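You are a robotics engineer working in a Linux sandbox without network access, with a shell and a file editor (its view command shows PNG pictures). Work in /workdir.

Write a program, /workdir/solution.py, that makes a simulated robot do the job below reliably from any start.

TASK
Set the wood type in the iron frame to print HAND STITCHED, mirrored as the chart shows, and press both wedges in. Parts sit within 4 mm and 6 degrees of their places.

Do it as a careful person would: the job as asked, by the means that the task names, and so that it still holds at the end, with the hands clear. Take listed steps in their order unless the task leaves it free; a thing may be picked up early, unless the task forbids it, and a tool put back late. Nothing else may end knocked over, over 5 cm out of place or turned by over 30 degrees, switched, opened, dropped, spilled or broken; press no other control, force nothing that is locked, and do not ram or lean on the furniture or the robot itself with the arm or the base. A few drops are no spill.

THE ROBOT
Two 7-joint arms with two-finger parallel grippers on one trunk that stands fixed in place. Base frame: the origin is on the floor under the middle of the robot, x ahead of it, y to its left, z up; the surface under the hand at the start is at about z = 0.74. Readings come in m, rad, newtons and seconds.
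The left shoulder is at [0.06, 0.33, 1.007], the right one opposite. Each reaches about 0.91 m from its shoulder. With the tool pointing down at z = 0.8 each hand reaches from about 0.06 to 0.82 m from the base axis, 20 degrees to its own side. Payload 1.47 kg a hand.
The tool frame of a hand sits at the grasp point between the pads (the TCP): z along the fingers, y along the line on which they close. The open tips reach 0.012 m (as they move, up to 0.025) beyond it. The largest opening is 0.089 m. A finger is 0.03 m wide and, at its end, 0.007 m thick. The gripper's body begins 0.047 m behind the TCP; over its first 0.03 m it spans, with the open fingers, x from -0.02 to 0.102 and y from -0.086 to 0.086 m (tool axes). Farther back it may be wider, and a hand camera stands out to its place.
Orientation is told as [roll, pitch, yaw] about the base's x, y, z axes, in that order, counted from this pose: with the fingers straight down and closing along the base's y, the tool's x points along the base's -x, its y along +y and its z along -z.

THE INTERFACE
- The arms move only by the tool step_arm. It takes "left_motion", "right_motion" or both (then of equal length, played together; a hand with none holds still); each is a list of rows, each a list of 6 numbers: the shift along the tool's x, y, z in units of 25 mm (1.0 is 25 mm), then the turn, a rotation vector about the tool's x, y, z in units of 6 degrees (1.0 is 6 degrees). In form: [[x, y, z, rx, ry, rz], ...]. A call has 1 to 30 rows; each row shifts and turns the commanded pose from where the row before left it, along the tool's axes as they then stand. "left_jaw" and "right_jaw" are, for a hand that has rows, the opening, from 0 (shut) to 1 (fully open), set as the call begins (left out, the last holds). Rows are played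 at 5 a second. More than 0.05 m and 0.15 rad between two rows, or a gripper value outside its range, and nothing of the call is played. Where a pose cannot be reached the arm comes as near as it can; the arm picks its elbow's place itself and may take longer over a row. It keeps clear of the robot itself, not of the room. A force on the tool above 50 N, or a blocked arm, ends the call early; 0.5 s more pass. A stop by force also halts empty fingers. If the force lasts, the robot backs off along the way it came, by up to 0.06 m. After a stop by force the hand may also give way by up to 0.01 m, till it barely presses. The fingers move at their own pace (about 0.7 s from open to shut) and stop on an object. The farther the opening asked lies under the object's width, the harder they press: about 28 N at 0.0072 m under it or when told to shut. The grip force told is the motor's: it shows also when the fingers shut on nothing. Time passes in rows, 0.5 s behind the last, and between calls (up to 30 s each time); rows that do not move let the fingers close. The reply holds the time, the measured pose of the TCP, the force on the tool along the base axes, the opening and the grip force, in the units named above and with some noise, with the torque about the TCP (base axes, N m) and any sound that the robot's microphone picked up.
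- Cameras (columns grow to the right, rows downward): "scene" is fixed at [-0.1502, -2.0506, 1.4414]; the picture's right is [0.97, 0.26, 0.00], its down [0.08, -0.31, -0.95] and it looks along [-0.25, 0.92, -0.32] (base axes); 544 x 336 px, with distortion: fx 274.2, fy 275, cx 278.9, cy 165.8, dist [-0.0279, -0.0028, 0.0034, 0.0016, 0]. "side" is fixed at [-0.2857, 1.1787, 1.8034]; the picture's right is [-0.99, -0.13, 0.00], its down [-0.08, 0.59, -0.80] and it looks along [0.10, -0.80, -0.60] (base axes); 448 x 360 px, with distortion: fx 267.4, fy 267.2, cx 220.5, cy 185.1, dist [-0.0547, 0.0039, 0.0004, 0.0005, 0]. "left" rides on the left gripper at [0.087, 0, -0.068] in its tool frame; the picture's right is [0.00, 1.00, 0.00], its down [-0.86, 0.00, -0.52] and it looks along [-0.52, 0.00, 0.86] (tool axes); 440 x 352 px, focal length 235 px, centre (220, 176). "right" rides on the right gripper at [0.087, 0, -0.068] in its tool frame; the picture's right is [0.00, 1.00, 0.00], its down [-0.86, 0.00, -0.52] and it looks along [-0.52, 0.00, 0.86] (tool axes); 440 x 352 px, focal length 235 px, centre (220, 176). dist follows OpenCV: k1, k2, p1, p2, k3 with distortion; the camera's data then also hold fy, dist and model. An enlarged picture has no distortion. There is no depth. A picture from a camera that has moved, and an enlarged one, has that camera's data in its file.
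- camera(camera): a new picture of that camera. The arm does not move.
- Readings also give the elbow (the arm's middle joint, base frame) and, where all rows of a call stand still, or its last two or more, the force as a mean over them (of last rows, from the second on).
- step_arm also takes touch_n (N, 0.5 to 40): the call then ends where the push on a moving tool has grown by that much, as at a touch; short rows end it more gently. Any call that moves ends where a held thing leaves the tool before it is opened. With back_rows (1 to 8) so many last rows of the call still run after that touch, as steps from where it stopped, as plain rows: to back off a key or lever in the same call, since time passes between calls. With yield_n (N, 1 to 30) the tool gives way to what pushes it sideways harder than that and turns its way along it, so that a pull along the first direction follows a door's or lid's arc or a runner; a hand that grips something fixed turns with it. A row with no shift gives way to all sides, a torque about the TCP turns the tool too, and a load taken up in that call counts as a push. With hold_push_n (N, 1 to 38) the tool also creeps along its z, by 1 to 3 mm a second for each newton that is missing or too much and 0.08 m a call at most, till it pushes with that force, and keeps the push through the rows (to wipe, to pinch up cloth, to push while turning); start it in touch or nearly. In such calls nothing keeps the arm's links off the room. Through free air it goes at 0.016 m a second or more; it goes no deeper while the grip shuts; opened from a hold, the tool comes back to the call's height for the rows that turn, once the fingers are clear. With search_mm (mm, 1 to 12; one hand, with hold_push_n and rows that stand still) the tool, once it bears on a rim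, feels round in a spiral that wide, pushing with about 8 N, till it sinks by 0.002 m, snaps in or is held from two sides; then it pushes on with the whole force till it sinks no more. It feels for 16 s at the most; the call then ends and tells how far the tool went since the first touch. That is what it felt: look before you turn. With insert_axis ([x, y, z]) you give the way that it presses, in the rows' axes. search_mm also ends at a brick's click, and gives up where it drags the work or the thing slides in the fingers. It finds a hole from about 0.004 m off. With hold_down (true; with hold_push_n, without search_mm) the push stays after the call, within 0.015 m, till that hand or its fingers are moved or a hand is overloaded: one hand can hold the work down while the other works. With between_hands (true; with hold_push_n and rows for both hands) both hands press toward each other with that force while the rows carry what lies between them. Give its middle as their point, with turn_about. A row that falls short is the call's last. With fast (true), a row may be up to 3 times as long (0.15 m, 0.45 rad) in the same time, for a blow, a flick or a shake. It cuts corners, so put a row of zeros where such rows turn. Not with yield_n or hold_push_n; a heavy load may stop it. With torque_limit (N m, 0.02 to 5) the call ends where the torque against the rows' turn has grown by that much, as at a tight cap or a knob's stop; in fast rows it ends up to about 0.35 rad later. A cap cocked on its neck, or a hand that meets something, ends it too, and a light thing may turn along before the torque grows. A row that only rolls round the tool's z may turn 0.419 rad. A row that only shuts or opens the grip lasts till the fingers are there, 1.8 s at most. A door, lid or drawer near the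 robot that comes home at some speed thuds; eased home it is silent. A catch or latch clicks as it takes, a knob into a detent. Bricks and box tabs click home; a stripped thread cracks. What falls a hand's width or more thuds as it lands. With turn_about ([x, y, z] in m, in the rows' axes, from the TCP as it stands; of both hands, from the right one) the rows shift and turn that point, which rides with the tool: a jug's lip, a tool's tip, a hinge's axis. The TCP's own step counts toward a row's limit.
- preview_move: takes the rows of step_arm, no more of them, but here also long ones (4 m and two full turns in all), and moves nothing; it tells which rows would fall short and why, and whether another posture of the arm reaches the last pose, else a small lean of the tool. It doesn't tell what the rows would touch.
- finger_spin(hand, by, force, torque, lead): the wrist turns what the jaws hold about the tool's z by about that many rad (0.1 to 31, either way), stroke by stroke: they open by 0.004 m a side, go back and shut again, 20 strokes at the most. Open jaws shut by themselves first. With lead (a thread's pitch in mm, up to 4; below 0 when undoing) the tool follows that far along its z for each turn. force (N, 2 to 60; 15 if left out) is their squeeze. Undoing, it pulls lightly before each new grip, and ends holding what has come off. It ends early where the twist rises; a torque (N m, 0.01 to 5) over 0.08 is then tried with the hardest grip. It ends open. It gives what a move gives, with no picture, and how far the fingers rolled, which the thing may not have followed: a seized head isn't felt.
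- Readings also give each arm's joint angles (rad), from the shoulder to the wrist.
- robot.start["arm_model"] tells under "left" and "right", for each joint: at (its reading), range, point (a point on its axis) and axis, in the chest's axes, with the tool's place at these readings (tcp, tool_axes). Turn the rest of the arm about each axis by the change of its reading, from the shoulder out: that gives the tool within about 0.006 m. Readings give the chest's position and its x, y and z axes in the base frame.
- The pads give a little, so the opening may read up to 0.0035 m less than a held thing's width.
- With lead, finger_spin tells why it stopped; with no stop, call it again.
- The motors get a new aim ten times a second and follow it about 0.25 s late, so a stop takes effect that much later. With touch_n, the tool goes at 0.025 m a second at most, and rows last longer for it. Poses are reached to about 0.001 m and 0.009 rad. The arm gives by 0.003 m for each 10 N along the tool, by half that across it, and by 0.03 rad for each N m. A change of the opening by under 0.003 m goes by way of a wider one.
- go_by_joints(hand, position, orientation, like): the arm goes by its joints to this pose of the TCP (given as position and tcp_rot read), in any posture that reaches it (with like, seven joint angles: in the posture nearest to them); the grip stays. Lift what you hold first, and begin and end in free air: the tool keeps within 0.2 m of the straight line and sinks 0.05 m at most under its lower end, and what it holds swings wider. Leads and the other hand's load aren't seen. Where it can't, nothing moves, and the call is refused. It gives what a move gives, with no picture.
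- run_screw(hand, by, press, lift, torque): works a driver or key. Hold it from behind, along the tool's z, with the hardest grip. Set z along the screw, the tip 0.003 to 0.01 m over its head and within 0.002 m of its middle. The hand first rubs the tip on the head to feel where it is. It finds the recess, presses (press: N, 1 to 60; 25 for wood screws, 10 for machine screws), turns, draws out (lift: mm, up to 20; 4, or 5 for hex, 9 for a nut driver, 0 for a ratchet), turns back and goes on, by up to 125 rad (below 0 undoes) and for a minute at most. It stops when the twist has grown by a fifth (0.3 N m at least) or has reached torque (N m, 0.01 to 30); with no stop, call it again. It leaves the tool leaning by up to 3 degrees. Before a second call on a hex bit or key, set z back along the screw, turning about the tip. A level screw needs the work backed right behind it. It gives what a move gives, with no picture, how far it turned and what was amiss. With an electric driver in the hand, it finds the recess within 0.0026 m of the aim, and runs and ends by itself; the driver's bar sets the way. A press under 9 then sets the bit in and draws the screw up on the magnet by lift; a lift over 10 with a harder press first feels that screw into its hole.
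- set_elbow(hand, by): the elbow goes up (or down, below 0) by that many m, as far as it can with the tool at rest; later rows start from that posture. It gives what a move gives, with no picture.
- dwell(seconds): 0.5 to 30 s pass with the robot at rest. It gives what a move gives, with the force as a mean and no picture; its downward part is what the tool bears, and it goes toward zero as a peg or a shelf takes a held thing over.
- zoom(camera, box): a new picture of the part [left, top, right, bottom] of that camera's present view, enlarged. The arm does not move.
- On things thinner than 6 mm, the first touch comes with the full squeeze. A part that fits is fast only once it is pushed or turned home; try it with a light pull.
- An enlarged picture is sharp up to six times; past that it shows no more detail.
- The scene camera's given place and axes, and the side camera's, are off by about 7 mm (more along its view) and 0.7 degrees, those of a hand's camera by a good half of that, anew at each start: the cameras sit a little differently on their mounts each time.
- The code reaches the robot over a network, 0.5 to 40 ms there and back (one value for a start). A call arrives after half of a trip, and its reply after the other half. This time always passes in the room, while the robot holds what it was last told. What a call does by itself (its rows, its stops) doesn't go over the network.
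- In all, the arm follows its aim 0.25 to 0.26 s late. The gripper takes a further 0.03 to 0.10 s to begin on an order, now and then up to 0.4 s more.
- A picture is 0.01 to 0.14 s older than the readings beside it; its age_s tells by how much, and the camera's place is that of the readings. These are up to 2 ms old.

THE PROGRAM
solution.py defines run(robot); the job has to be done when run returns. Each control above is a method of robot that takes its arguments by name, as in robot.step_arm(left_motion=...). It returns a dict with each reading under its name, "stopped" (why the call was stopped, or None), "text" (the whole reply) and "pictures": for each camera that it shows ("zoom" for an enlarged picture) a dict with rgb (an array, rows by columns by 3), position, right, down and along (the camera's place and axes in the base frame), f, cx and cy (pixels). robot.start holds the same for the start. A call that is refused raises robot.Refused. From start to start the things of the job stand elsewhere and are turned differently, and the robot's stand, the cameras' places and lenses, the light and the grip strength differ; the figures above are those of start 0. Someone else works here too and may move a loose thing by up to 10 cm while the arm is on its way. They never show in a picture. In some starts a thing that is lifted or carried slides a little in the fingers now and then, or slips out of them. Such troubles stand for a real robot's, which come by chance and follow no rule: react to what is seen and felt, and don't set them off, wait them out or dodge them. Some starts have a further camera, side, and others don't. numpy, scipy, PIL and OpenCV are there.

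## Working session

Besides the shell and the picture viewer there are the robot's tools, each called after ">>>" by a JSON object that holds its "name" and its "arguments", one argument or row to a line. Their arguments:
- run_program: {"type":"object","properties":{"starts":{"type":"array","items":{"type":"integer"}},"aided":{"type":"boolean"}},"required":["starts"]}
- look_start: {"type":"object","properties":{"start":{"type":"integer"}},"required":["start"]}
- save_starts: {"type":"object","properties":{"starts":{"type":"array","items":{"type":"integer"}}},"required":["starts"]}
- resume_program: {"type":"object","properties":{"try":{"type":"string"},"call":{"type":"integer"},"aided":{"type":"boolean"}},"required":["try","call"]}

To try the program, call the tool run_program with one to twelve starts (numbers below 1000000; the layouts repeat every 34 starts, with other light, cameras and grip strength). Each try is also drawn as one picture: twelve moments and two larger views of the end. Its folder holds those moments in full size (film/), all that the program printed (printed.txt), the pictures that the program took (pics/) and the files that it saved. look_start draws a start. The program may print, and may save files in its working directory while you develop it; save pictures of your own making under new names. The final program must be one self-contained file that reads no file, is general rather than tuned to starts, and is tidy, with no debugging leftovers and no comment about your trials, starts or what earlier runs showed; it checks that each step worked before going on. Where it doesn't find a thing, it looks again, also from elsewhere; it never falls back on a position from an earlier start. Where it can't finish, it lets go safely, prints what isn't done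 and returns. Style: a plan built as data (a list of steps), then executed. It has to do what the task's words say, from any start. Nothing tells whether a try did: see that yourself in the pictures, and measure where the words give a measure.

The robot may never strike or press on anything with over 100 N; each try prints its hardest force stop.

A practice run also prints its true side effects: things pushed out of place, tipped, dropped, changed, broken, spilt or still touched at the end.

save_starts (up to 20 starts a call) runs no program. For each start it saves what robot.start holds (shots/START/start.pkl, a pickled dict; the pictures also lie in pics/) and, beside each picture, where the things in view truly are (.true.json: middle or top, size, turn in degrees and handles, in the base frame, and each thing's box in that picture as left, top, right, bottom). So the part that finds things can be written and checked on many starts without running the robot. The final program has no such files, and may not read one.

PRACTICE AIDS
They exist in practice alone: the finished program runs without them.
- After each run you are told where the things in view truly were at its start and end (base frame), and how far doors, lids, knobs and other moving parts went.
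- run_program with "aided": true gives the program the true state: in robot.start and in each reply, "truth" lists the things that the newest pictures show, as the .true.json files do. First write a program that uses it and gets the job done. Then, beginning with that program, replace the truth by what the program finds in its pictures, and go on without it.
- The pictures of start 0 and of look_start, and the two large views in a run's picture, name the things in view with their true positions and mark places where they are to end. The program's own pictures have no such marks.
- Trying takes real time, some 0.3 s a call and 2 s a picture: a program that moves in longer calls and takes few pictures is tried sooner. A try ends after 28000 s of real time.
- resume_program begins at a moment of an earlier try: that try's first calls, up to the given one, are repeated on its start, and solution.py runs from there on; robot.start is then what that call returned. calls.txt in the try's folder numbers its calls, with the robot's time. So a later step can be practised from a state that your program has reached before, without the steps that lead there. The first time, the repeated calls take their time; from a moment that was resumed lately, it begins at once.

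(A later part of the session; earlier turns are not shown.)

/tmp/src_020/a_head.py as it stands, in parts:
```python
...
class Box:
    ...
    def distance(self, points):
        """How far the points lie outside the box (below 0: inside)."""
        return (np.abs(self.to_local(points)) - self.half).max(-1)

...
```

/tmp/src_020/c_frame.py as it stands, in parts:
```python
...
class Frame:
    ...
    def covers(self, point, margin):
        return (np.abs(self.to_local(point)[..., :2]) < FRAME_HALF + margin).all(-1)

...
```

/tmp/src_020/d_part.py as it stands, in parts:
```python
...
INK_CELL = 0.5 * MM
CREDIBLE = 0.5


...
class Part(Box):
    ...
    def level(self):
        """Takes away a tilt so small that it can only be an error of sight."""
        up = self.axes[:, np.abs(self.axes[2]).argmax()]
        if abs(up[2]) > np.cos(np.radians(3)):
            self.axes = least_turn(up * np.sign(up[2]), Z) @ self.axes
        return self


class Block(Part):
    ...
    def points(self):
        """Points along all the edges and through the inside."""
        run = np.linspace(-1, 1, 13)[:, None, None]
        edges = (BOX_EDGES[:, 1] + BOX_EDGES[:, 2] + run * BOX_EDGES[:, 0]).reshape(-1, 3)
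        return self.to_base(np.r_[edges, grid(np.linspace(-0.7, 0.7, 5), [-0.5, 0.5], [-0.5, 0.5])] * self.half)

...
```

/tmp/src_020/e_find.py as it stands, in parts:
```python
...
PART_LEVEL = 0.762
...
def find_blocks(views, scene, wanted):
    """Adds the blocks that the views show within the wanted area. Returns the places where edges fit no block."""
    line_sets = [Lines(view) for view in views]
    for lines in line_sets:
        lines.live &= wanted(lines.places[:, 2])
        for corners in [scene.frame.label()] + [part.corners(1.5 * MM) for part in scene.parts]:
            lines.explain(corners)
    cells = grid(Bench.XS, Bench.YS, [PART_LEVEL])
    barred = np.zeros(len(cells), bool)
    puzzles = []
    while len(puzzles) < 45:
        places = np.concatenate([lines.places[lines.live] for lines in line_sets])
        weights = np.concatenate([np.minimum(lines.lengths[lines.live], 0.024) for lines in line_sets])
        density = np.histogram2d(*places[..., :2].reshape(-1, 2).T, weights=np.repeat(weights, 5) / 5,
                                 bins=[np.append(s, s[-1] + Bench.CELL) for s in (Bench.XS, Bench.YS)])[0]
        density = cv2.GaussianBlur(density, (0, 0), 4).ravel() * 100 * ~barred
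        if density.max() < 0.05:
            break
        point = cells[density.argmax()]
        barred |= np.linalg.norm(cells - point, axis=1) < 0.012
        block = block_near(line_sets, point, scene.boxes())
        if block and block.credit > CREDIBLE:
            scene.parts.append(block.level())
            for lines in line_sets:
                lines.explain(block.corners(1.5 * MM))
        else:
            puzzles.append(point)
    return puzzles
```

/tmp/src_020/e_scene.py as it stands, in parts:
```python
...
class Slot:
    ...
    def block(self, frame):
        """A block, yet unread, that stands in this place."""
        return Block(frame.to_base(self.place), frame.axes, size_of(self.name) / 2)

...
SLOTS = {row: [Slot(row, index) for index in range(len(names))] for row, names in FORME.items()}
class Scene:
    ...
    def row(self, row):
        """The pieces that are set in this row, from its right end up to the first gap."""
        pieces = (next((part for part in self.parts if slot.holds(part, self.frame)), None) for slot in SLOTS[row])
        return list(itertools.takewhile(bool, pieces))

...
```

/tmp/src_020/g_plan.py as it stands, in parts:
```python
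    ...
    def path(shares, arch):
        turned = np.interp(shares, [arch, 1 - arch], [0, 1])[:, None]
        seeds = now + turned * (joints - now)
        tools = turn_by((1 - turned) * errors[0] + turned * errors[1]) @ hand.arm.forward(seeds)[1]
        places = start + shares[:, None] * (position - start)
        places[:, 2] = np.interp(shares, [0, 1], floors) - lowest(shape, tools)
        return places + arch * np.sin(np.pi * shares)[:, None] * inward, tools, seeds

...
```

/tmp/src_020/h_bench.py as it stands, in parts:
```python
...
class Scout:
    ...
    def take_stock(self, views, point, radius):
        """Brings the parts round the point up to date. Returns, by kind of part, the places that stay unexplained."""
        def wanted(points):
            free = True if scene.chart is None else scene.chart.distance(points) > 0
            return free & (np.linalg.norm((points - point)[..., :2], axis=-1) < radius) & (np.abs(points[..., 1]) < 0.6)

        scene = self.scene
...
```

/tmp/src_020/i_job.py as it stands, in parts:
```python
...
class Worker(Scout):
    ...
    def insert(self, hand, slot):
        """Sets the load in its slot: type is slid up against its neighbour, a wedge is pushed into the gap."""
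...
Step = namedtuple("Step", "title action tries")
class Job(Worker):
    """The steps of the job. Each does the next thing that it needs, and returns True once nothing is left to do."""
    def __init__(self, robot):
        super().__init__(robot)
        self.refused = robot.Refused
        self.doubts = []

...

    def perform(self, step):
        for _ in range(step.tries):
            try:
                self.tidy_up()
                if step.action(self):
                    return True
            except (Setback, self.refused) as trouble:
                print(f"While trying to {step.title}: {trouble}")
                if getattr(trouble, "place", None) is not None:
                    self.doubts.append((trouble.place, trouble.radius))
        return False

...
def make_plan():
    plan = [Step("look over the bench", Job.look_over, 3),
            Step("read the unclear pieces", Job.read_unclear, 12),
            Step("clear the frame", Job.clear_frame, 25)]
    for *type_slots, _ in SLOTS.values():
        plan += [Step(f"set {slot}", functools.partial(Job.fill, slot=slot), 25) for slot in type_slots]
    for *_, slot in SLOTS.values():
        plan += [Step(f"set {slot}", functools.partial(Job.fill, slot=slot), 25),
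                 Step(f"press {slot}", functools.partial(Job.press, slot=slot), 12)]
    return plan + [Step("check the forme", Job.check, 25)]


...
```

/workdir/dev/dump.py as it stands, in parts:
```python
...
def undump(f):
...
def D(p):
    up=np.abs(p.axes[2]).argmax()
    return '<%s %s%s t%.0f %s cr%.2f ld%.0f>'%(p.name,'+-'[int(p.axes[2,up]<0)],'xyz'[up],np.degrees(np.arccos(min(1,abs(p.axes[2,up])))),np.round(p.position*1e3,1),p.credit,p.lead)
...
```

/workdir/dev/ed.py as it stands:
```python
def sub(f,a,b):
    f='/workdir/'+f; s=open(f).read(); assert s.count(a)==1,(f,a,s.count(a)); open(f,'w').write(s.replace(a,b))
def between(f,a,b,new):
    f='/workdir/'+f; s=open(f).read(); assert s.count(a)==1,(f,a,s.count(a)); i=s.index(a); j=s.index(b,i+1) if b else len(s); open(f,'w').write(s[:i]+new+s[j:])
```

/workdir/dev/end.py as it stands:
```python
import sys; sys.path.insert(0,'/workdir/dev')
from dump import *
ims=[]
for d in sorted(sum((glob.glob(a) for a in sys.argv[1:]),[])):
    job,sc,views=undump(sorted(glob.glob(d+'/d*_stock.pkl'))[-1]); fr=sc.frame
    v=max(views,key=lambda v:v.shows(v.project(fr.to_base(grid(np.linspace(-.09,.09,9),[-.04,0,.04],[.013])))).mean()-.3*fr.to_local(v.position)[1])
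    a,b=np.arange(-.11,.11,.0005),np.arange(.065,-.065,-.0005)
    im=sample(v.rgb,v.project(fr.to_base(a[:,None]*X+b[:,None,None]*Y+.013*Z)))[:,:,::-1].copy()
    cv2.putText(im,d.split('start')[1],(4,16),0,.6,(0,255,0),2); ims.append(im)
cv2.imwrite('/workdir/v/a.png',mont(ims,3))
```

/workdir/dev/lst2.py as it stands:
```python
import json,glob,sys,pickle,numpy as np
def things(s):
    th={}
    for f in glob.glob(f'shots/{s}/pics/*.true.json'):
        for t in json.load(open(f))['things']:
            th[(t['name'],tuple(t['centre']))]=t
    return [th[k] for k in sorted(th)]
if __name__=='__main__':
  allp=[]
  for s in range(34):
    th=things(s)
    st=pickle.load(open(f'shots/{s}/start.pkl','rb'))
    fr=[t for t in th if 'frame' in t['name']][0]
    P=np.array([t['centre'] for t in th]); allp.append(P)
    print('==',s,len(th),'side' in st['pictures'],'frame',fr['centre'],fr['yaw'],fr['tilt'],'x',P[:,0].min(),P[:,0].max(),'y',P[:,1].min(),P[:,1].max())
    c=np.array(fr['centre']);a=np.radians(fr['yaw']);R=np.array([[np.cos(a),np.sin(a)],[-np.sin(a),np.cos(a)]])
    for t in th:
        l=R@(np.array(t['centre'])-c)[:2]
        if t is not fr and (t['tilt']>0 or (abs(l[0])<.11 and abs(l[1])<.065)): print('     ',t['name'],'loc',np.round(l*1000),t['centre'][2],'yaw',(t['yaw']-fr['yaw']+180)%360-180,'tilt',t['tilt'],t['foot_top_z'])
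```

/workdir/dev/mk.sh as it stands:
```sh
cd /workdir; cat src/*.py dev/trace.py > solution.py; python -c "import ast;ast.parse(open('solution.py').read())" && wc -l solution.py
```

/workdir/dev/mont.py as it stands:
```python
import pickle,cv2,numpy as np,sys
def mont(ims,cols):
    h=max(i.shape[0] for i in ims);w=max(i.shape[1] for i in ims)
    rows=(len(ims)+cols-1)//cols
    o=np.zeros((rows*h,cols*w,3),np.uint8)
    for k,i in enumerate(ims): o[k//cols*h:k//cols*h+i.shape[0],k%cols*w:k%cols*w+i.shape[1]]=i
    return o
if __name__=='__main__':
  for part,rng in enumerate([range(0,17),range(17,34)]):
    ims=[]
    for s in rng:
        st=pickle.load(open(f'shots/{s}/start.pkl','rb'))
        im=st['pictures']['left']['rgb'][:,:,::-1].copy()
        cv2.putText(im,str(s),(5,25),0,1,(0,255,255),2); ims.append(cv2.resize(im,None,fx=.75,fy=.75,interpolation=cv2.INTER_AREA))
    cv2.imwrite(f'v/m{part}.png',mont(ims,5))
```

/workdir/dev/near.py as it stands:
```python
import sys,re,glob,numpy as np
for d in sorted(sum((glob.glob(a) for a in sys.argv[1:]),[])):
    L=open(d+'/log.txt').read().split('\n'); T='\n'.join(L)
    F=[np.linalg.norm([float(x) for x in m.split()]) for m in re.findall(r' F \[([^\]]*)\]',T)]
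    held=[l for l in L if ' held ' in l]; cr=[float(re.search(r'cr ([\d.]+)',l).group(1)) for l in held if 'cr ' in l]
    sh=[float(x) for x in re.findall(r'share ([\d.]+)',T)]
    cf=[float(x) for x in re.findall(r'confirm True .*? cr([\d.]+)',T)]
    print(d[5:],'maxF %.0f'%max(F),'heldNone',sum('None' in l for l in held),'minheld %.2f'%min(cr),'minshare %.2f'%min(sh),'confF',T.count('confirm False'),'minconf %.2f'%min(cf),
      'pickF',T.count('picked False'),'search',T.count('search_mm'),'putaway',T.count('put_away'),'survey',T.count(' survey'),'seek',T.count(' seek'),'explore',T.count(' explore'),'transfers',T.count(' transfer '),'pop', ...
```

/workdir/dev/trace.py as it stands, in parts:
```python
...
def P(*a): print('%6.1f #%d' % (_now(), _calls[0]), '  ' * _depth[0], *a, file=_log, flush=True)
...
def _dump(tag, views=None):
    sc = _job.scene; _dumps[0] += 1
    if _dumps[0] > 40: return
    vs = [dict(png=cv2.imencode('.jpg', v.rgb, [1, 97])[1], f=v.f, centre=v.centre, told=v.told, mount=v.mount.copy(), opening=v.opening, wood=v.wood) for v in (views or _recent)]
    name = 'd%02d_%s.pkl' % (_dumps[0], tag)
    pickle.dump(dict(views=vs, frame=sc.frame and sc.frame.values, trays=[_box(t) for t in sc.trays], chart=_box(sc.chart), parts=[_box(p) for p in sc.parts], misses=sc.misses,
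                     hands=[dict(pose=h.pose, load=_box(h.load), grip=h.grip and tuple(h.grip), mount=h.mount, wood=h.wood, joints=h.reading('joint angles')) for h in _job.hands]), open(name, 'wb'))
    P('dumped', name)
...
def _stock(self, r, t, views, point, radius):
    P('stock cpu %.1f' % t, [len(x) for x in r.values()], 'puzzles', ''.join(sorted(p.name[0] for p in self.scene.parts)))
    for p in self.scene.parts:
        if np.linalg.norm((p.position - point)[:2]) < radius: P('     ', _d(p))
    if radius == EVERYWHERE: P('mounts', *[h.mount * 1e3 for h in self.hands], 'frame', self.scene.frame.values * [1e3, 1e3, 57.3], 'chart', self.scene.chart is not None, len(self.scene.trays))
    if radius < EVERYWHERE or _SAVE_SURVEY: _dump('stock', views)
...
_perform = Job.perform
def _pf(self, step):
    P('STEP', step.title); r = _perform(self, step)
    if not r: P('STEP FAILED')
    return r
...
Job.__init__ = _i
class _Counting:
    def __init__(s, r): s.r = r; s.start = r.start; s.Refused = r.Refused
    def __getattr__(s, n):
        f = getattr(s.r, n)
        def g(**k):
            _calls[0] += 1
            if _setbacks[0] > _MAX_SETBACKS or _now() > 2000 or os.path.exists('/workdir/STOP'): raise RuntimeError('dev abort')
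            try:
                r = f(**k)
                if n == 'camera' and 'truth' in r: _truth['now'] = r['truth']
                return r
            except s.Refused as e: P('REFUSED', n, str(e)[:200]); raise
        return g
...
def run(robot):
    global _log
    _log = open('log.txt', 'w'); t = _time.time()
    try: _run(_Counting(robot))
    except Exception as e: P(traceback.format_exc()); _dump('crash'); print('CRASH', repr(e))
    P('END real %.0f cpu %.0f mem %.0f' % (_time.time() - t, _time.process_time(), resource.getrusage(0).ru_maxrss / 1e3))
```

View /workdir/v/a.png

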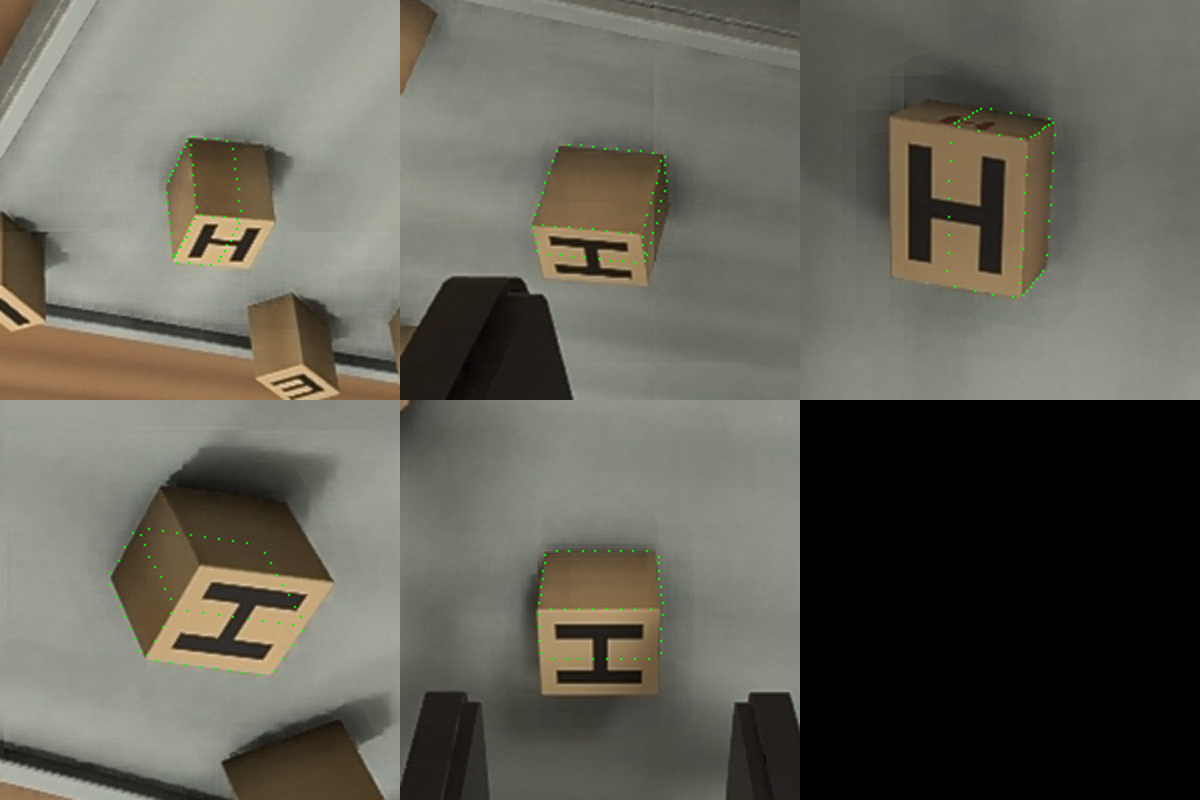

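```bash
cd /workdir; grep -hE '^ *[0-9.]+ #[0-9]+ +<[A-Zs]' runs/02[01]_*/log.txt | grep -oE '<[A-Zs][a-z]* [+-][xyz] t[0-9]+ .*cr[0-9.]+ ld[0-9]+' | sed -E 's/.*cr([0-9.]+).*/\1/' | sort -n | awk '{a[NR]=$1} END{print NR; for(i=1;i<=25;i++) printf "%s ",a[i]; print ""; print a[int(NR/10)],a[int(NR/2)]}'; grep -E '^ *[0-9.]+ #[0-9]+ +<[A-Zs].*cr0\.[5-7]' runs/02[01]_*/log.txt | cut -c1-140; cat dev/t_stock.py; cat dev/data.py
```

```text
453
0.68 0.71 0.71 0.80 0.81 0.81 0.82 0.83 0.83 0.84 0.85 0.87 0.87 0.87 0.88 0.88 0.88 0.89 0.89 0.89 0.89 0.90 0.90 0.91 0.91 
0.94 1.03
runs/020_start205/log.txt:  96.0 #251          <C -x t0 [726.3  -6.3 749.3] yaw97 cr0.71 ld4>
runs/020_start227/log.txt:  91.2 #251          <H +y t0 [658.2 116.7 752.8] yaw107 cr0.68 ld1>
runs/021_start233/log.txt:  99.2 #251          <C -x t0 [761.8 279.1 749.4] yaw66 cr0.71 ld14>
import sys,time; sys.path.insert(0,'/workdir/dev')
from dump import *
for f in sys.argv[1:]:
    job,sc,views=undump(f); s=int(re.search(r'start(\d+)',f).group(1)); t=time.time(); sc.parts=[]
    if s==110: sc.frame=sc.frame.both_ways()[1]
    W=lambda p:(sc.chart is None or sc.chart.distance(p)>0)&(abs(p[...,1])<.6)
    pz=find_blocks(views,sc,W); pw=find_wedges(views,sc,W)
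    miss=[(x['name'],x['centre']) for x in things(s%34) if ('block' in x['name'] or 'wedge' in x['name']) and min(np.linalg.norm(p.position-x['centre']) for p in sc.parts)>.004]
    print(s,''.join(sorted(p.name[0] for p in sc.parts)),'unsure',[D(p) for p in sc.parts if not p.sure],'mincr %.2f'%min(p.credit for p in sc.parts),len(pz),'%.0f s'%(time.time()-t),'MISS',miss,[[i for i,p in enumerate(pz) if np.linalg.norm(p-m[1])<.03] for m in miss],flush=True)
import pickle,glob,sys,os,numpy as np
sys.path.insert(0,'/workdir/dev')
from mont import mont
from lst2 import things
np.set_printoptions(precision=2,suppress=True,linewidth=170)
def lib(upto='z'):
    g={}
    src=''.join(open(f).read() for f in sorted(glob.glob('/workdir/src/*.py')) if os.path.basename(f)[0]<=upto)
    open('/tmp/lib_%d.py'%os.getpid(),'w').write(src)
    exec(compile(src,'/tmp/lib_%d.py'%os.getpid(),'exec'),g); return {k:v for k,v in g.items() if k[:2]!='__'}
def load(L,s,cal=True):
    f=f'/workdir/data/{s}.pkl'
    if not os.path.exists(f):
        d=pickle.load(open(glob.glob(f'/workdir/runs/008_start{s}/survey.pkl')[0],'rb'))
        vs=[(v['hand'],v['kind'],L['stitch'](v['pics'][0],v['pics'][1:],3 if v['kind']=='survey' else 2)) for v in d['views']]
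        pickle.dump(vs,open(f,'wb'))
    mounts={'left':np.zeros(9),'right':np.zeros(9)}
    if cal and os.path.exists(f+'.cal'): mounts=pickle.load(open(f+'.cal','rb'))[0]
    out=[]
    for h,k,p in pickle.load(open(f,'rb')):
        v=L['View'](p,mounts[h],0.0889); v.kind=k; v.hand=h; out.append(v)
    return out,mounts
STARTS=[1,3,9,10,11,12,18,23,27,28,32,33]
import cv2
def crops(views,part,r=0.035,n=6,px=240,lines=None,draw=True):
    got=[]
    for i,v in enumerate(views):
        p=v.project(part.position)
        if v.shows(p,10):
            rr=r/v.pixel_size(part.position); k=px/2/rr
            im=cv2.warpAffine(v.rgb,np.array([[k,0,px/2-k*p[0]],[0,k,px/2-k*p[1]]]),(px,px),flags=cv2.INTER_CUBIC)[:,:,::-1].copy()
            if lines:
                for e in lines[i].ends[lines[i].live]: cv2.line(im,*[tuple(((q-p)*k+px/2).astype(int).tolist()) for q in e],(255,255,0),1)
            if draw:
                pts,_=part.edges(v)
                for q in v.project(part.to_base(pts*part.half)): cv2.circle(im,tuple(np.round((q-p)*k+px/2).astype(int).tolist()),1,(0,255,0),-1)
            got.append((rr,im))
    got.sort(key=lambda g:-g[0]); g=[x[1] for x in got[:n]]
    return g+[np.zeros((px,px,3),np.uint8)]*(n-len(g))
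```

```bash
cd /workdir; cp -r src /tmp/src_021; cat > /tmp/e1.py <<'E'
import sys; sys.path.insert(0,'/workdir/dev')
from ed import *
sub('src/e_find.py','''        lines.live &= wanted(lines.places[:, 2])
''','''        lines.live &= wanted(lines.places[:, 2], beyond=0.04)
''')
sub('src/e_find.py','''    barred = np.zeros(len(cells), bool)
''','''    barred = ~wanted(cells, beyond=0.01)
''')
sub('src/e_find.py','''            scene.parts.append(block.level())
            for lines''','''            block.lead *= block.credit > CONVINCING
            scene.parts.append(block.level())
            for lines''')
sub('src/d_part.py','''CREDIBLE = 0.5
''','''# The credit that a part needs to be believed, and that a block needs for its first reading to be trusted.
CREDIBLE, CONVINCING = 0.5, 0.78
''')
sub('src/h_bench.py','''        def wanted(points):
            free = True if scene.chart is None else scene.chart.distance(points) > 0
            return free & (np.linalg.norm((points - point)[..., :2], axis=-1) < radius) & (np.abs(points[..., 1]) < 0.6)
''','''        def wanted(points, beyond=0.0):
            near = np.linalg.norm((points - point)[..., :2], axis=-1) < radius + beyond
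            return near & (np.abs(points[..., 1]) < 0.6) & (scene.chart is None or scene.chart.distance(points) > 0)
''')
E
python /tmp/e1.py
cat > dev/t_explore.py <<'E'
# re-run each local stock-taking from the dumps, with the parts in the area forgotten
import sys,time; sys.path.insert(0,'/workdir/dev')
from dump import *
for d in sorted(glob.glob(sys.argv[1])):
    last=None
    for l in open(d+'/log.txt'):
        m=re.search(r'explore \[(.*?)\] ([0-9.]+)',l)
        if m: last=np.array(m.group(1).split(),float)/1e3,float(m.group(2))
        m=re.search(r'dumped (d\d+_stock.pkl)',l)
        if m and last:
            job,sc,views=undump(d+'/'+m.group(1)); pt,r=last; last=None
            old=[p for p in sc.parts if np.linalg.norm((p.position-pt)[:2])<r+0.01 and not sc.frame.covers(p.position,0)]
            if not old: continue
            sc.parts=[p for p in sc.parts if p not in old]; keep=list(sc.parts); t=time.time()
            pz=job.take_stock(views,np.r_[pt[:2],PART_LEVEL],r)
            new=[p for p in sc.parts if p not in keep]
            same=lambda a,b:a.name==b.name and np.linalg.norm(a.position-b.position)<0.002
            print(d[5:],m.group(1)[:3],r,len(old),'%.0fs'%(time.time()-t),'GONE',[D(p)+' r%.0f'%(1e3*np.linalg.norm((p.position-pt)[:2])) for p in old if not any(same(p,q) for q in new)],'NEW',[D(p) for p in new if not any(same(p,q) for q in old)],'UNSURE',[D(p) for p in new if not p.sure],flush=True)
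E
python dev/t_explore.py 'runs/02[01]_*'
```

```text
020_start205 d02 0.035 1 1s GONE [] NEW [] UNSURE []
020_start207 d03 0.125 1 3s GONE [] NEW [] UNSURE []
020_start207 d05 0.125 3 1s GONE [] NEW [] UNSURE []
020_start207 d07 0.125 1 5s GONE [] NEW [] UNSURE []
020_start221 d04 0.125 2 1s GONE [] NEW [] UNSURE []
020_start221 d06 0.125 2 1s GONE [] NEW [] UNSURE ['<E +x t0 [532.5 335.7 764.5] cr0.80 ld11>']
020_start226 d02 0.035 2 1s GONE [] NEW [] UNSURE []
020_start227 d02 0.035 1 1s GONE [] NEW [] UNSURE []
020_start227 d04 0.125 1 2s GONE [] NEW [] UNSURE []
021_start211 d04 0.125 2 4s GONE [] NEW [] UNSURE []
021_start215 d04 0.125 3 3s GONE [] NEW [] UNSURE []
021_start229 d03 0.125 1 3s GONE [] NEW [] UNSURE []
021_start230 d03 0.125 4 3s GONE ['<I +z t0 [667.6 242.  768.3] cr0.69 ld13> r128'] NEW ['<H +z t0 [667.2 246.6 768.3] cr1.07 ld33>'] UNSURE []
021_start230 d05 0.125 5 5s GONE [] NEW [] UNSURE []
021_start230 d08 0.125 6 2s GONE [] NEW [] UNSURE []
021_start233 d04 0.125 3 1s GONE [] NEW [] UNSURE []
```

```bash
cd /workdir; cat > /tmp/e2.py <<'E'
import sys; sys.path.insert(0,'/workdir/dev')
from ed import *
sub('src/i_job.py','''    for *type_slots, _ in SLOTS.values():
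        plan += [Step(f"set {slot}", functools.partial(Job.fill, slot=slot), 25) for slot in type_slots]
    for *_, slot in SLOTS.values():
        plan += [Step(f"set {slot}", functools.partial(Job.fill, slot=slot), 25),
                 Step(f"press {slot}", functools.partial(Job.press, slot=slot), 12)]
    return plan + [Step("check the forme", Job.check, 25)]
''','''    type_slots = [slot for row in SLOTS.values() for slot in row[:-1]]
    wedge_slots = [row[-1] for row in SLOTS.values()]
    plan += [Step(f"set {slot}", functools.partial(Job.fill, slot=slot), 25) for slot in type_slots + wedge_slots]
    plan += [Step(f"press {slot}", functools.partial(Job.press, slot=slot), 12) for slot in wedge_slots]
    return plan + [Step("check the forme", Job.check, 25)]
''')
sub('src/i_job.py','''        self.refused = robot.Refused
''','')
sub('src/i_job.py','''    def perform(self, step):
        for _''','''    def perform(self, step):
        """Works at a step till it is done. A refused call or a fit that breaks down costs a try, like a setback."""
        for _''')
sub('src/i_job.py','''except (Setback, self.refused) as trouble:''','''except Exception as trouble:''')
sub('dev/trace.py',"raise RuntimeError('dev abort')","raise _Abort('dev abort')")
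sub('dev/trace.py',"class _Counting:","class _Abort(BaseException): pass\nclass _Counting:")
sub('dev/trace.py',"    except Exception as e: P(traceback.format_exc()); _dump('crash')","    except (Exception, _Abort) as e: P(traceback.format_exc()); _dump('crash')")
sub('dev/trace.py',"    P('STEP', step.title); r = _perform(self, step)","""    def act(job):
        try: return step.action(job)
        except Setback: raise
        except Exception: P('ERROR', traceback.format_exc()); _dump('error'); raise
    P('STEP', step.title); r = _perform(self, step._replace(action=act))""")
E
python /tmp/e2.py; sh dev/mk.sh; cp -r src /tmp/src_022
```

```text
2420 solution.py
```

>>> {"name": "run_program", "arguments": {
  "starts": [234,235,236,246,254,238,240]
}}

```text
start 234: the program ran to its end; ended at 942 s after 922 calls; force stops 0; side effects: none; picture: runs/022_start234/film.png
truly, at the start (base frame, m): iron type frame middle [0.656, 0.133, 0.748], turned -88.0 degrees; letter h block middle [0.746, 0.207, 0.752], turned 37.0 degrees; letter a block middle [0.692, 0.446, 0.768], turned -123.0 degrees; letter n block middle [0.687, -0.11, 0.768], turned 47.0 degrees; letter d block middle [0.508, 0.258, 0.752], turned -38.0 degrees; sprig block middle [0.594, -0.038, 0.768], turned 167.0 degrees; letter s block middle [0.581, 0.236, 0.752], turned 62.0 degrees; letter t block middle [0.691, -0.23, 0.768], turned 74.0 degrees; letter i block middle [0.69, 0.248, 0.752], turned -177.0 degrees; letter t block middle [0.639, -0.103, 0.768], turned 170.0 degrees; letter c block middle [0.738, 0.545, 0.752], turned 15.0 degrees; letter h block middle [0.79, 0.131, 0.752], turned 8.0 degrees; letter e block middle [0.57, 0.127, 0.752], turned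 -149.0 degrees; letter d block middle [0.562, 0.404, 0.768], turned -127.0 degrees; brass wedge middle [0.511, -0.009, 0.757], turned 21.0 degrees; brass wedge middle [0.655, 0.076, 0.774], turned -146.0 degrees
truly, at the end (base frame, m): iron type frame middle [0.655, 0.133, 0.748], turned -88.0 degrees; letter h block middle [0.681, 0.066, 0.759], turned -88.0 degrees; letter a block middle [0.68, 0.087, 0.759], turned -88.0 degrees; letter n block middle [0.68, 0.107, 0.759], turned -88.0 degrees; letter d block middle [0.63, 0.183, 0.759], turned -89.0 degrees; sprig block middle [0.678, 0.165, 0.759], turned -89.0 degrees; letter s block middle [0.633, 0.063, 0.759], turned -88.0 degrees; letter t block middle [0.632, 0.109, 0.759], turned -88.0 degrees; letter i block middle [0.632, 0.094, 0.759], turned -88.0 degrees; letter t block middle [0.633, 0.08, 0.759], turned -88.0 degrees; letter c block middle [0.631, 0.127, 0.759], turned -88.0 degrees; letter h block middle [0.631, 0.147, 0.759], turned -89.0 degrees; letter e block middle [0.63, 0.165, 0.759], turned -88.0 degrees; letter d block middle [0.679, 0.126, 0.759], turned -88.0 degrees; brass wedge middle [0.629, 0.202, 0.764], turned 91.0 degrees; brass wedge middle [0.677, 0.203, 0.764], turned 92.0 degrees
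While trying to set T (place 4 from the right in the front row): the fingers stopped 0 mm apart, which does not fit T
The type is set and both wedges are pressed in.

start 235: the program ran to its end; ended at 775 s after 751 calls; force stops 0; side effects: none; picture: runs/022_start235/film.png
truly, at the start (base frame, m): iron type frame middle [0.589, 0.002, 0.748], turned -92.0 degrees; letter h block middle [0.477, 0.453, 0.752], turned 67.0 degrees; letter a block middle [0.491, 0.319, 0.768], turned -56.0 degrees; letter n block middle [0.439, -0.041, 0.752], turned 91.0 degrees; letter d block middle [0.449, 0.115, 0.752], turned -124.0 degrees; sprig block middle [0.512, -0.357, 0.768], turned 166.0 degrees; letter s block middle [0.728, -0.232, 0.752], turned -53.0 degrees; letter t block middle [0.587, -0.052, 0.769], turned -71.0 degrees; letter i block middle [0.476, -0.04, 0.752], turned -4.0 degrees; letter t block middle [0.47, -0.23, 0.768], turned 128.0 degrees; letter c block middle [0.646, 0.118, 0.752], turned 88.0 degrees; letter h block middle [0.614, 0.027, 0.769], turned -29.0 degrees; letter e block middle [0.435, 0.015, 0.752], turned 38.0 degrees; letter d block middle [0.407, 0.139, 0.752], turned -106.0 degrees; brass wedge middle [0.611, -0.233, 0.773], turned -131.0 degrees; brass wedge middle [0.675, -0.073, 0.757], turned 93.0 degrees
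truly, at the end (base frame, m): iron type frame middle [0.589, 0.002, 0.748], turned -92.0 degrees; letter h block middle [0.566, 0.017, 0.759], turned -92.0 degrees; letter a block middle [0.611, -0.045, 0.759], turned -92.0 degrees; letter n block middle [0.612, -0.026, 0.759], turned -92.0 degrees; letter d block middle [0.567, 0.054, 0.759], turned -92.0 degrees; sprig block middle [0.613, 0.032, 0.759], turned -92.0 degrees; letter s block middle [0.562, -0.066, 0.759], turned -92.0 degrees; letter t block middle [0.562, -0.049, 0.759], turned -92.0 degrees; letter i block middle [0.563, -0.035, 0.759], turned -92.0 degrees; letter t block middle [0.563, -0.02, 0.759], turned -92.0 degrees; letter c block middle [0.565, -0.002, 0.759], turned -92.0 degrees; letter h block middle [0.61, -0.066, 0.759], turned -92.0 degrees; letter e block middle [0.566, 0.036, 0.759], turned -93.0 degrees; letter d block middle [0.612, -0.006, 0.759], turned -92.0 degrees; brass wedge middle [0.567, 0.073, 0.764], turned 87.0 degrees; brass wedge middle [0.615, 0.071, 0.764], turned 87.0 degrees
While trying to set S (place 1 from the right in the front row): the right hand did not get through: None
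While trying to set C (place 5 from the right in the front row): the left hand did not get through: None
The type is set and both wedges are pressed in.

start 236: the program ran to its end; ended at 869 s after 803 calls; force stops 0; side effects: none; picture: runs/022_start236/film.png
truly, at the start (base frame, m): iron type frame middle [0.674, 0.057, 0.748], turned -93.0 degrees; letter h block middle [0.753, 0.444, 0.752], turned -172.0 degrees; letter a block middle [0.719, 0.131, 0.769], turned -52.0 degrees; letter n block middle [0.475, -0.291, 0.752], turned 9.0 degrees; letter d block middle [0.783, 0.109, 0.752], turned -63.0 degrees; sprig block middle [0.695, -0.268, 0.768], turned -161.0 degrees; letter s block middle [0.699, 0.062, 0.764], turned -135.0 degrees; letter t block middle [0.67, -0.221, 0.768], turned 103.0 degrees; letter i block middle [0.656, 0.102, 0.758], turned -5.0 degrees; letter t block middle [0.644, -0.07, 0.752], turned -5.0 degrees; letter c block middle [0.519, 0.25, 0.768], turned -104.0 degrees; letter h block middle [0.821, 0.367, 0.752], turned -130.0 degrees; letter e block middle [0.654, 0.211, 0.768], turned -87.0 degrees; letter d block middle [0.696, 0.02, 0.764], turned 128.0 degrees; brass wedge middle [0.582, -0.043, 0.757], turned 136.0 degrees; brass wedge middle [0.471, -0.221, 0.757], turned 90.0 degrees
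truly, at the end (base frame, m): iron type frame middle [0.674, 0.057, 0.748], turned -93.0 degrees; letter h block middle [0.695, -0.011, 0.759], turned -93.0 degrees; letter a block middle [0.696, 0.009, 0.759], turned -93.0 degrees; letter n block middle [0.697, 0.029, 0.759], turned -93.0 degrees; letter d block middle [0.653, 0.108, 0.759], turned -94.0 degrees; sprig block middle [0.7, 0.087, 0.759], turned -93.0 degrees; letter s block middle [0.647, -0.011, 0.759], turned -93.0 degrees; letter t block middle [0.647, 0.006, 0.759], turned -93.0 degrees; letter i block middle [0.648, 0.021, 0.759], turned -93.0 degrees; letter t block middle [0.649, 0.035, 0.759], turned -93.0 degrees; letter c block middle [0.651, 0.053, 0.759], turned -93.0 degrees; letter h block middle [0.651, 0.072, 0.759], turned -93.0 degrees; letter e block middle [0.652, 0.091, 0.759], turned -93.0 degrees; letter d block middle [0.698, 0.048, 0.759], turned -93.0 degrees; brass wedge middle [0.654, 0.128, 0.764], turned 87.0 degrees; brass wedge middle [0.702, 0.126, 0.764], turned 87.0 degrees
The type is set and both wedges are pressed in.

start 246: the program ran to its end; ended at 826 s after 807 calls; force stops 0; side effects: none; picture: runs/022_start246/film.png
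truly, at the start (base frame, m): iron type frame middle [0.556, -0.065, 0.748], turned -89.0 degrees; letter h block middle [0.506, 0.247, 0.768], turned 149.0 degrees; letter a block middle [0.561, 0.141, 0.768], turned 129.0 degrees; letter n block middle [0.468, -0.343, 0.768], turned 108.0 degrees; letter d block middle [0.716, 0.027, 0.752], turned -52.0 degrees; sprig block middle [0.66, -0.174, 0.752], turned 153.0 degrees; letter s block middle [0.517, -0.03, 0.769], turned 167.0 degrees; letter t block middle [0.379, -0.44, 0.752], turned 10.0 degrees; letter i block middle [0.695, -0.033, 0.752], turned 61.0 degrees; letter t block middle [0.471, -0.167, 0.752], turned 173.0 degrees; letter c block middle [0.714, 0.213, 0.752], turned 4.0 degrees; letter h block middle [0.439, 0.056, 0.752], turned 120.0 degrees; letter e block middle [0.394, -0.013, 0.752], turned 38.0 degrees; letter d block middle [0.439, -0.1, 0.752], turned 3.0 degrees; brass wedge middle [0.548, -0.505, 0.757], turned 16.0 degrees; brass wedge middle [0.588, -0.092, 0.76], turned -180.0 degrees
truly, at the end (base frame, m): iron type frame middle [0.556, -0.065, 0.748], turned -89.0 degrees; letter h block middle [0.531, -0.052, 0.759], turned -89.0 degrees; letter a block middle [0.58, -0.112, 0.759], turned -89.0 degrees; letter n block middle [0.581, -0.092, 0.759], turned -90.0 degrees; letter d block middle [0.532, -0.016, 0.759], turned -89.0 degrees; sprig block middle [0.579, -0.034, 0.759], turned -90.0 degrees; letter s block middle [0.533, -0.135, 0.759], turned -89.0 degrees; letter t block middle [0.533, -0.118, 0.759], turned -89.0 degrees; letter i block middle [0.532, -0.104, 0.759], turned -89.0 degrees; letter t block middle [0.532, -0.089, 0.759], turned -89.0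 degrees; letter c block middle [0.532, -0.071, 0.759], turned -89.0 degrees; letter h block middle [0.581, -0.133, 0.759], turned -89.0 degrees; letter e block middle [0.531, -0.033, 0.759], turned -89.0 degrees; letter d block middle [0.58, -0.073, 0.759], turned -90.0 degrees; brass wedge middle [0.579, 0.005, 0.764], turned 90.0 degrees; brass wedge middle [0.531, 0.004, 0.764], turned 90.0 degrees
While trying to set A (place 2 from the right in the back row): the fingers stopped 0 mm apart, which does not fit A
The type is set and both wedges are pressed in.

start 254: the program ran to its end; ended at 887 s after 806 calls; force stops 0; side effects: none; picture: runs/022_start254/film.png
truly, at the start (base frame, m): iron type frame middle [0.505, 0.08, 0.748], turned -90.0 degrees; letter h block middle [0.683, 0.293, 0.75], turned 77.0 degrees; letter a block middle [0.574, 0.204, 0.752], turned 43.0 degrees; letter n block middle [0.431, -0.33, 0.752], turned 17.0 degrees; letter d block middle [0.403, 0.146, 0.752], turned 98.0 degrees; sprig block middle [0.489, 0.017, 0.769], turned -19.0 degrees; letter s block middle [0.654, 0.015, 0.752], turned 44.0 degrees; letter t block middle [0.445, -0.052, 0.752], turned 175.0 degrees; letter i block middle [0.419, 0.212, 0.746], turned -37.0 degrees; letter t block middle [0.497, -0.246, 0.768], turned -170.0 degrees; letter c block middle [0.539, 0.453, 0.768], turned -11.0 degrees; letter h block middle [0.499, -0.034, 0.752], turned 88.0 degrees; letter e block middle [0.56, 0.274, 0.768], turned -84.0 degrees; letter d block middle [0.479, 0.119, 0.761], turned -176.0 degrees; brass wedge middle [0.513, -0.334, 0.757], turned -90.0 degrees; brass wedge middle [0.327, -0.255, 0.757], turned 21.0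 degrees
truly, at the end (base frame, m): iron type frame middle [0.505, 0.08, 0.748], turned -90.0 degrees; letter h block middle [0.481, 0.094, 0.759], turned -90.0 degrees; letter a block middle [0.529, 0.033, 0.759], turned -90.0 degrees; letter n block middle [0.529, 0.053, 0.759], turned -90.0 degrees; letter d block middle [0.481, 0.131, 0.759], turned -90.0 degrees; sprig block middle [0.528, 0.111, 0.759], turned -90.0 degrees; letter s block middle [0.481, 0.011, 0.759], turned -90.0 degrees; letter t block middle [0.481, 0.057, 0.759], turned -90.0 degrees; letter i block middle [0.48, 0.042, 0.759], turned -90.0 degrees; letter t block middle [0.481, 0.028, 0.759], turned -90.0 degrees; letter c block middle [0.481, 0.075, 0.759], turned -90.0 degrees; letter h block middle [0.529, 0.013, 0.759], turned -90.0 degrees; letter e block middle [0.481, 0.113, 0.759], turned -90.0 degrees; letter d block middle [0.529, 0.073, 0.759], turned -90.0 degrees; brass wedge middle [0.529, 0.15, 0.764], turned 90.0 degrees; brass wedge middle [0.481, 0.15, 0.764], turned -90.0 degrees
The type is set and both wedges are pressed in.

start 238: the program ran to its end; ended at 708 s after 704 calls; force stops 0; side effects: none; picture: runs/022_start238/film.png
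truly, at the start (base frame, m): iron type frame middle [0.499, 0.008, 0.748], turned -93.0 degrees; letter h block middle [0.407, 0.068, 0.752], turned 45.0 degrees; letter n block middle [0.39, -0.069, 0.752], turned 75.0 degrees; letter d block middle [0.627, 0.038, 0.752], turned -67.0 degrees; sprig block middle [0.654, -0.079, 0.752], turned 121.0 degrees; letter s block middle [0.519, -0.045, 0.763], turned -88.0 degrees; letter t block middle [0.522, -0.351, 0.768], turned 149.0 degrees; letter i block middle [0.623, 0.31, 0.768], turned 100.0 degrees; letter t block middle [0.384, -0.112, 0.752], turned -139.0 degrees; letter c block middle [0.544, 0.165, 0.768], turned 0.0 degrees; letter h block middle [0.475, 0.033, 0.763], turned 86.0 degrees; letter e block middle [0.616, 0.235, 0.768], turned 135.0 degrees; letter d block middle [0.464, -0.138, 0.752], turned -98.0 degrees; brass wedge middle [0.632, -0.303, 0.773], turned 57.0 degrees; brass wedge middle [0.366, -0.392, 0.773], turned 13.0 degrees; letter k block middle [0.42, 0.185, 0.768], turned -90.0 degrees
truly, at the end (base frame, m): iron type frame middle [0.499, 0.008, 0.748], turned -93.0 degrees; letter h block middle [0.475, 0.023, 0.759], turned -93.0 degrees; letter a block middle [0.52, -0.04, 0.759], turned -93.0 degrees; letter n block middle [0.521, -0.02, 0.759], turned -93.0 degrees; letter d block middle [0.477, 0.059, 0.759], turned -93.0 degrees; sprig block middle [0.525, 0.038, 0.759], turned -93.0 degrees; letter s block middle [0.471, -0.06, 0.759], turned -93.0 degrees; letter t block middle [0.474, -0.014, 0.759], turned -93.0 degrees; letter i block middle [0.473, -0.029, 0.759], turned -93.0 degrees; letter t block middle [0.472, -0.043, 0.759], turned -93.0 degrees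; letter c block middle [0.475, 0.004, 0.759], turned -93.0 degrees; letter h block middle [0.519, -0.061, 0.759], turned -93.0 degrees; letter e block middle [0.477, 0.042, 0.759], turned -93.0 degrees; letter d block middle [0.523, -0.001, 0.759], turned -93.0 degrees; brass wedge middle [0.527, 0.076, 0.764], turned 86.0 degrees; brass wedge middle [0.479, 0.079, 0.764], turned 87.0 degrees
The type is set and both wedges are pressed in.

start 240: the program ran to its end; ended at 792 s after 770 calls; force stops 0; side effects: none; picture: runs/022_start240/film.png
truly, at the start (base frame, m): iron type frame middle [0.543, 0.146, 0.748], turned -104.0 degrees; letter h block middle [0.371, 0.549, 0.752], turned 142.0 degrees; letter a block middle [0.584, 0.548, 0.752], turned -165.0 degrees; letter n block middle [0.562, 0.123, 0.763], turned -96.0 degrees; letter d block middle [0.623, 0.306, 0.768], turned -62.0 degrees; sprig block middle [0.415, -0.306, 0.752], turned 107.0 degrees; letter s block middle [0.654, 0.015, 0.752], turned -86.0 degrees; letter t block middle [0.521, -0.139, 0.768], turned -143.0 degrees; letter i block middle [0.433, 0.247, 0.752], turned 165.0 degrees; letter t block middle [0.626, -0.103, 0.768], turned -91.0 degrees; letter c block middle [0.442, 0.476, 0.768], turned 105.0 degrees; letter h block middle [0.377, 0.209, 0.752], turned 160.0 degrees; letter e block middle [0.414, 0.429, 0.768], turned 7.0 degrees; letter d block middle [0.506, 0.333, 0.768], turned 162.0 degrees; brass wedge middle [0.347, 0.076, 0.757], turned 131.0 degrees; brass wedge middle [0.495, 0.008, 0.757], turned -64.0 degrees
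truly, at the end (base frame, m): iron type frame middle [0.543, 0.146, 0.748], turned -104.0 degrees; letter h block middle [0.522, 0.165, 0.759], turned -104.0 degrees; letter a block middle [0.555, 0.095, 0.759], turned -104.0 degrees; letter n block middle [0.56, 0.114, 0.759], turned -104.0 degrees; letter d block middle [0.564, 0.133, 0.759], turned -104.0 degrees; sprig block middle [0.574, 0.17, 0.759], turned -104.0 degrees; letter s block middle [0.503, 0.084, 0.759], turned -104.0 degrees; letter t block middle [0.507, 0.1, 0.759], turned -104.0 degrees; letter i block middle [0.511, 0.115, 0.759], turned -104.0 degrees; letter t block middle [0.514, 0.129, 0.759], turned -104.0 degrees; letter c block middle [0.518, 0.146, 0.759], turned -104.0 degrees; letter h block middle [0.55, 0.075, 0.759], turned -104.0 degrees; letter e block middle [0.527, 0.183, 0.759], turned -104.0 degrees; letter d block middle [0.531, 0.2, 0.759], turned -104.0 degrees; brass wedge middle [0.536, 0.219, 0.764], turned 76.0 degrees; brass wedge middle [0.583, 0.208, 0.764], turned -104.0 degrees
While trying to set N (place 3 from the right in the back row): the fingers stopped 0 mm apart, which does not fit N
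The type is set and both wedges are pressed in.
```

```bash
cd /workdir; rm -rf runs/022_*/pics; python dev/end.py 'runs/022_*'; python dev/near.py 'runs/022_*' 2>&1 | cut -c1-220 | tail -40; grep -n -B3 -A6 "did not get through" runs/022_start235/log.txt | cut -c1-200
```

```text
022_start234 maxF 4 heldNone 0 minheld 0.69 minshare 0.61 confF 0 minconf 0.72 pickF 0 search 0 putaway 6 survey 1 seek 0 explore 3 transfers 27 pop 0 snap 2 ref 0 m-1.5 0
022_start235 maxF 10 heldNone 4 minheld 0.54 minshare 0.79 confF 0 minconf 0.84 pickF 0 search 3 putaway 1 survey 1 seek 0 explore 1 transfers 20 pop 0 snap 2 ref 0 m-1.5 0
022_start236 maxF 10 heldNone 0 minheld 0.75 minshare 0.71 confF 0 minconf 0.50 pickF 0 search 0 putaway 0 survey 1 seek 0 explore 3 transfers 22 pop 0 snap 2 ref 0 m-1.5 0
022_start238 maxF 8 heldNone 0 minheld 0.82 minshare 0.78 confF 0 minconf 0.76 pickF 0 search 0 putaway 0 survey 1 seek 0 explore 1 transfers 18 pop 0 snap 2 ref 0 m-1.5 0
022_start240 maxF 4 heldNone 0 minheld 0.71 minshare 0.78 confF 0 minconf 0.70 pickF 0 search 1 putaway 0 survey 1 seek 0 explore 4 transfers 18 pop 0 snap 2 ref 0 m-1.5 0
022_start246 maxF 5 heldNone 0 minheld 0.80 minshare 0.71 confF 0 minconf 0.67 pickF 0 search 0 putaway 0 survey 1 seek 0 explore 3 transfers 20 pop 0 snap 2 ref 0 m-1.5 0
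022_start254 maxF 4 heldNone 0 minheld 0.76 minshare 0.74 confF 0 minconf 0.68 pickF 0 search 0 putaway 0 survey 1 seek 0 explore 3 transfers 22 pop 0 snap 2 ref 0 m-1.5 0
156- 335.8 #408  STEP set S (place 1 from the right in the front row)
157- 335.8 #408  plan <S +z t0 [ 728.8 -232.7  752.9] yaw-53 cr0.90 ld33> m1.2 {right c4.0 w17 tiltB0 FINAL [563. -67. 758.]} cpu 0.4
158- 335.8 #408  transfer <S +z t0 [ 728.8 -232.7  752.9] yaw-53 cr0.90 ld33> {right c4.0 w17 tiltB0 FINAL [563. -67. 758.]} S (place 1 from the right in the front row)
159: 338.7 #409        SETBACK the right hand did not get through: None
160- 338.7 #409        dumped d02_setback.pkl
161- 338.7 #409  plan <S +z t0 [ 728.8 -232.7  752.9] yaw-53 cr0.90 ld33> m1.2 {right c4.0 w17 tiltB0 FINAL [563. -67. 758.]} cpu 0.2
162- 338.7 #409  transfer <S +z t0 [ 728.8 -232.7  752.9] yaw-53 cr0.90 ld33> {right c4.0 w17 tiltB0 FINAL [563. -67. 758.]} S (place 1 from the right in the front row)
163- 348.2 #415      confirm True <S +z t0 [ 729.3 -231.8  752.9] yaw-53 cr1.17 ld48> moved [ 0.5  0.8 -0. ] 0.7 deg local  
164- 353.6 #418    picked True opening 16.8 F [-1.2 -0.7  0.6]
165- 357.9 #422    held sh [-0.2  0.1  0.6] turn -0 cr 1.19 
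--
245- 477.7 #511  STEP set C (place 5 from the right in the front row)
246- 477.7 #511  plan <C +z t0 [646.7 117.4 752. ] yaw87 cr1.06 ld43> m1.2 {left c7.1 w24 tiltB0 FINAL [565.  -3. 758.]} cpu 0.7
247- 477.7 #511  transfer <C +z t0 [646.7 117.4 752. ] yaw87 cr1.06 ld43> {left c7.1 w24 tiltB0 FINAL [565.  -3. 758.]} C (place 5 from the right in the front row)
248: 486.5 #515        SETBACK the left hand did not get through: None
249- 486.5 #515        dumped d03_setback.pkl
250- 486.5 #515  plan <C +z t0 [646.7 117.4 752. ] yaw87 cr1.06 ld43> m1.2 {left c7.1 w24 tiltB0 FINAL [565.  -3. 758.]} cpu 0.4
251- 486.5 #515  transfer <C +z t0 [646.7 117.4 752. ] yaw87 cr1.06 ld43> {left c7.1 w24 tiltB0 FINAL [565.  -3. 758.]} C (place 5 from the right in the front row)
252- 496.8 #521      confirm True <C +z t0 [646.4 117.  752. ] yaw87 cr1.11 ld49> moved [-0.3 -0.3 -0. ] 0.1 deg local  
253- 502.3 #524    picked True opening 24.2 F [ 0.2 -0.4  1.1]
254- 509.9 #528    held None 
```

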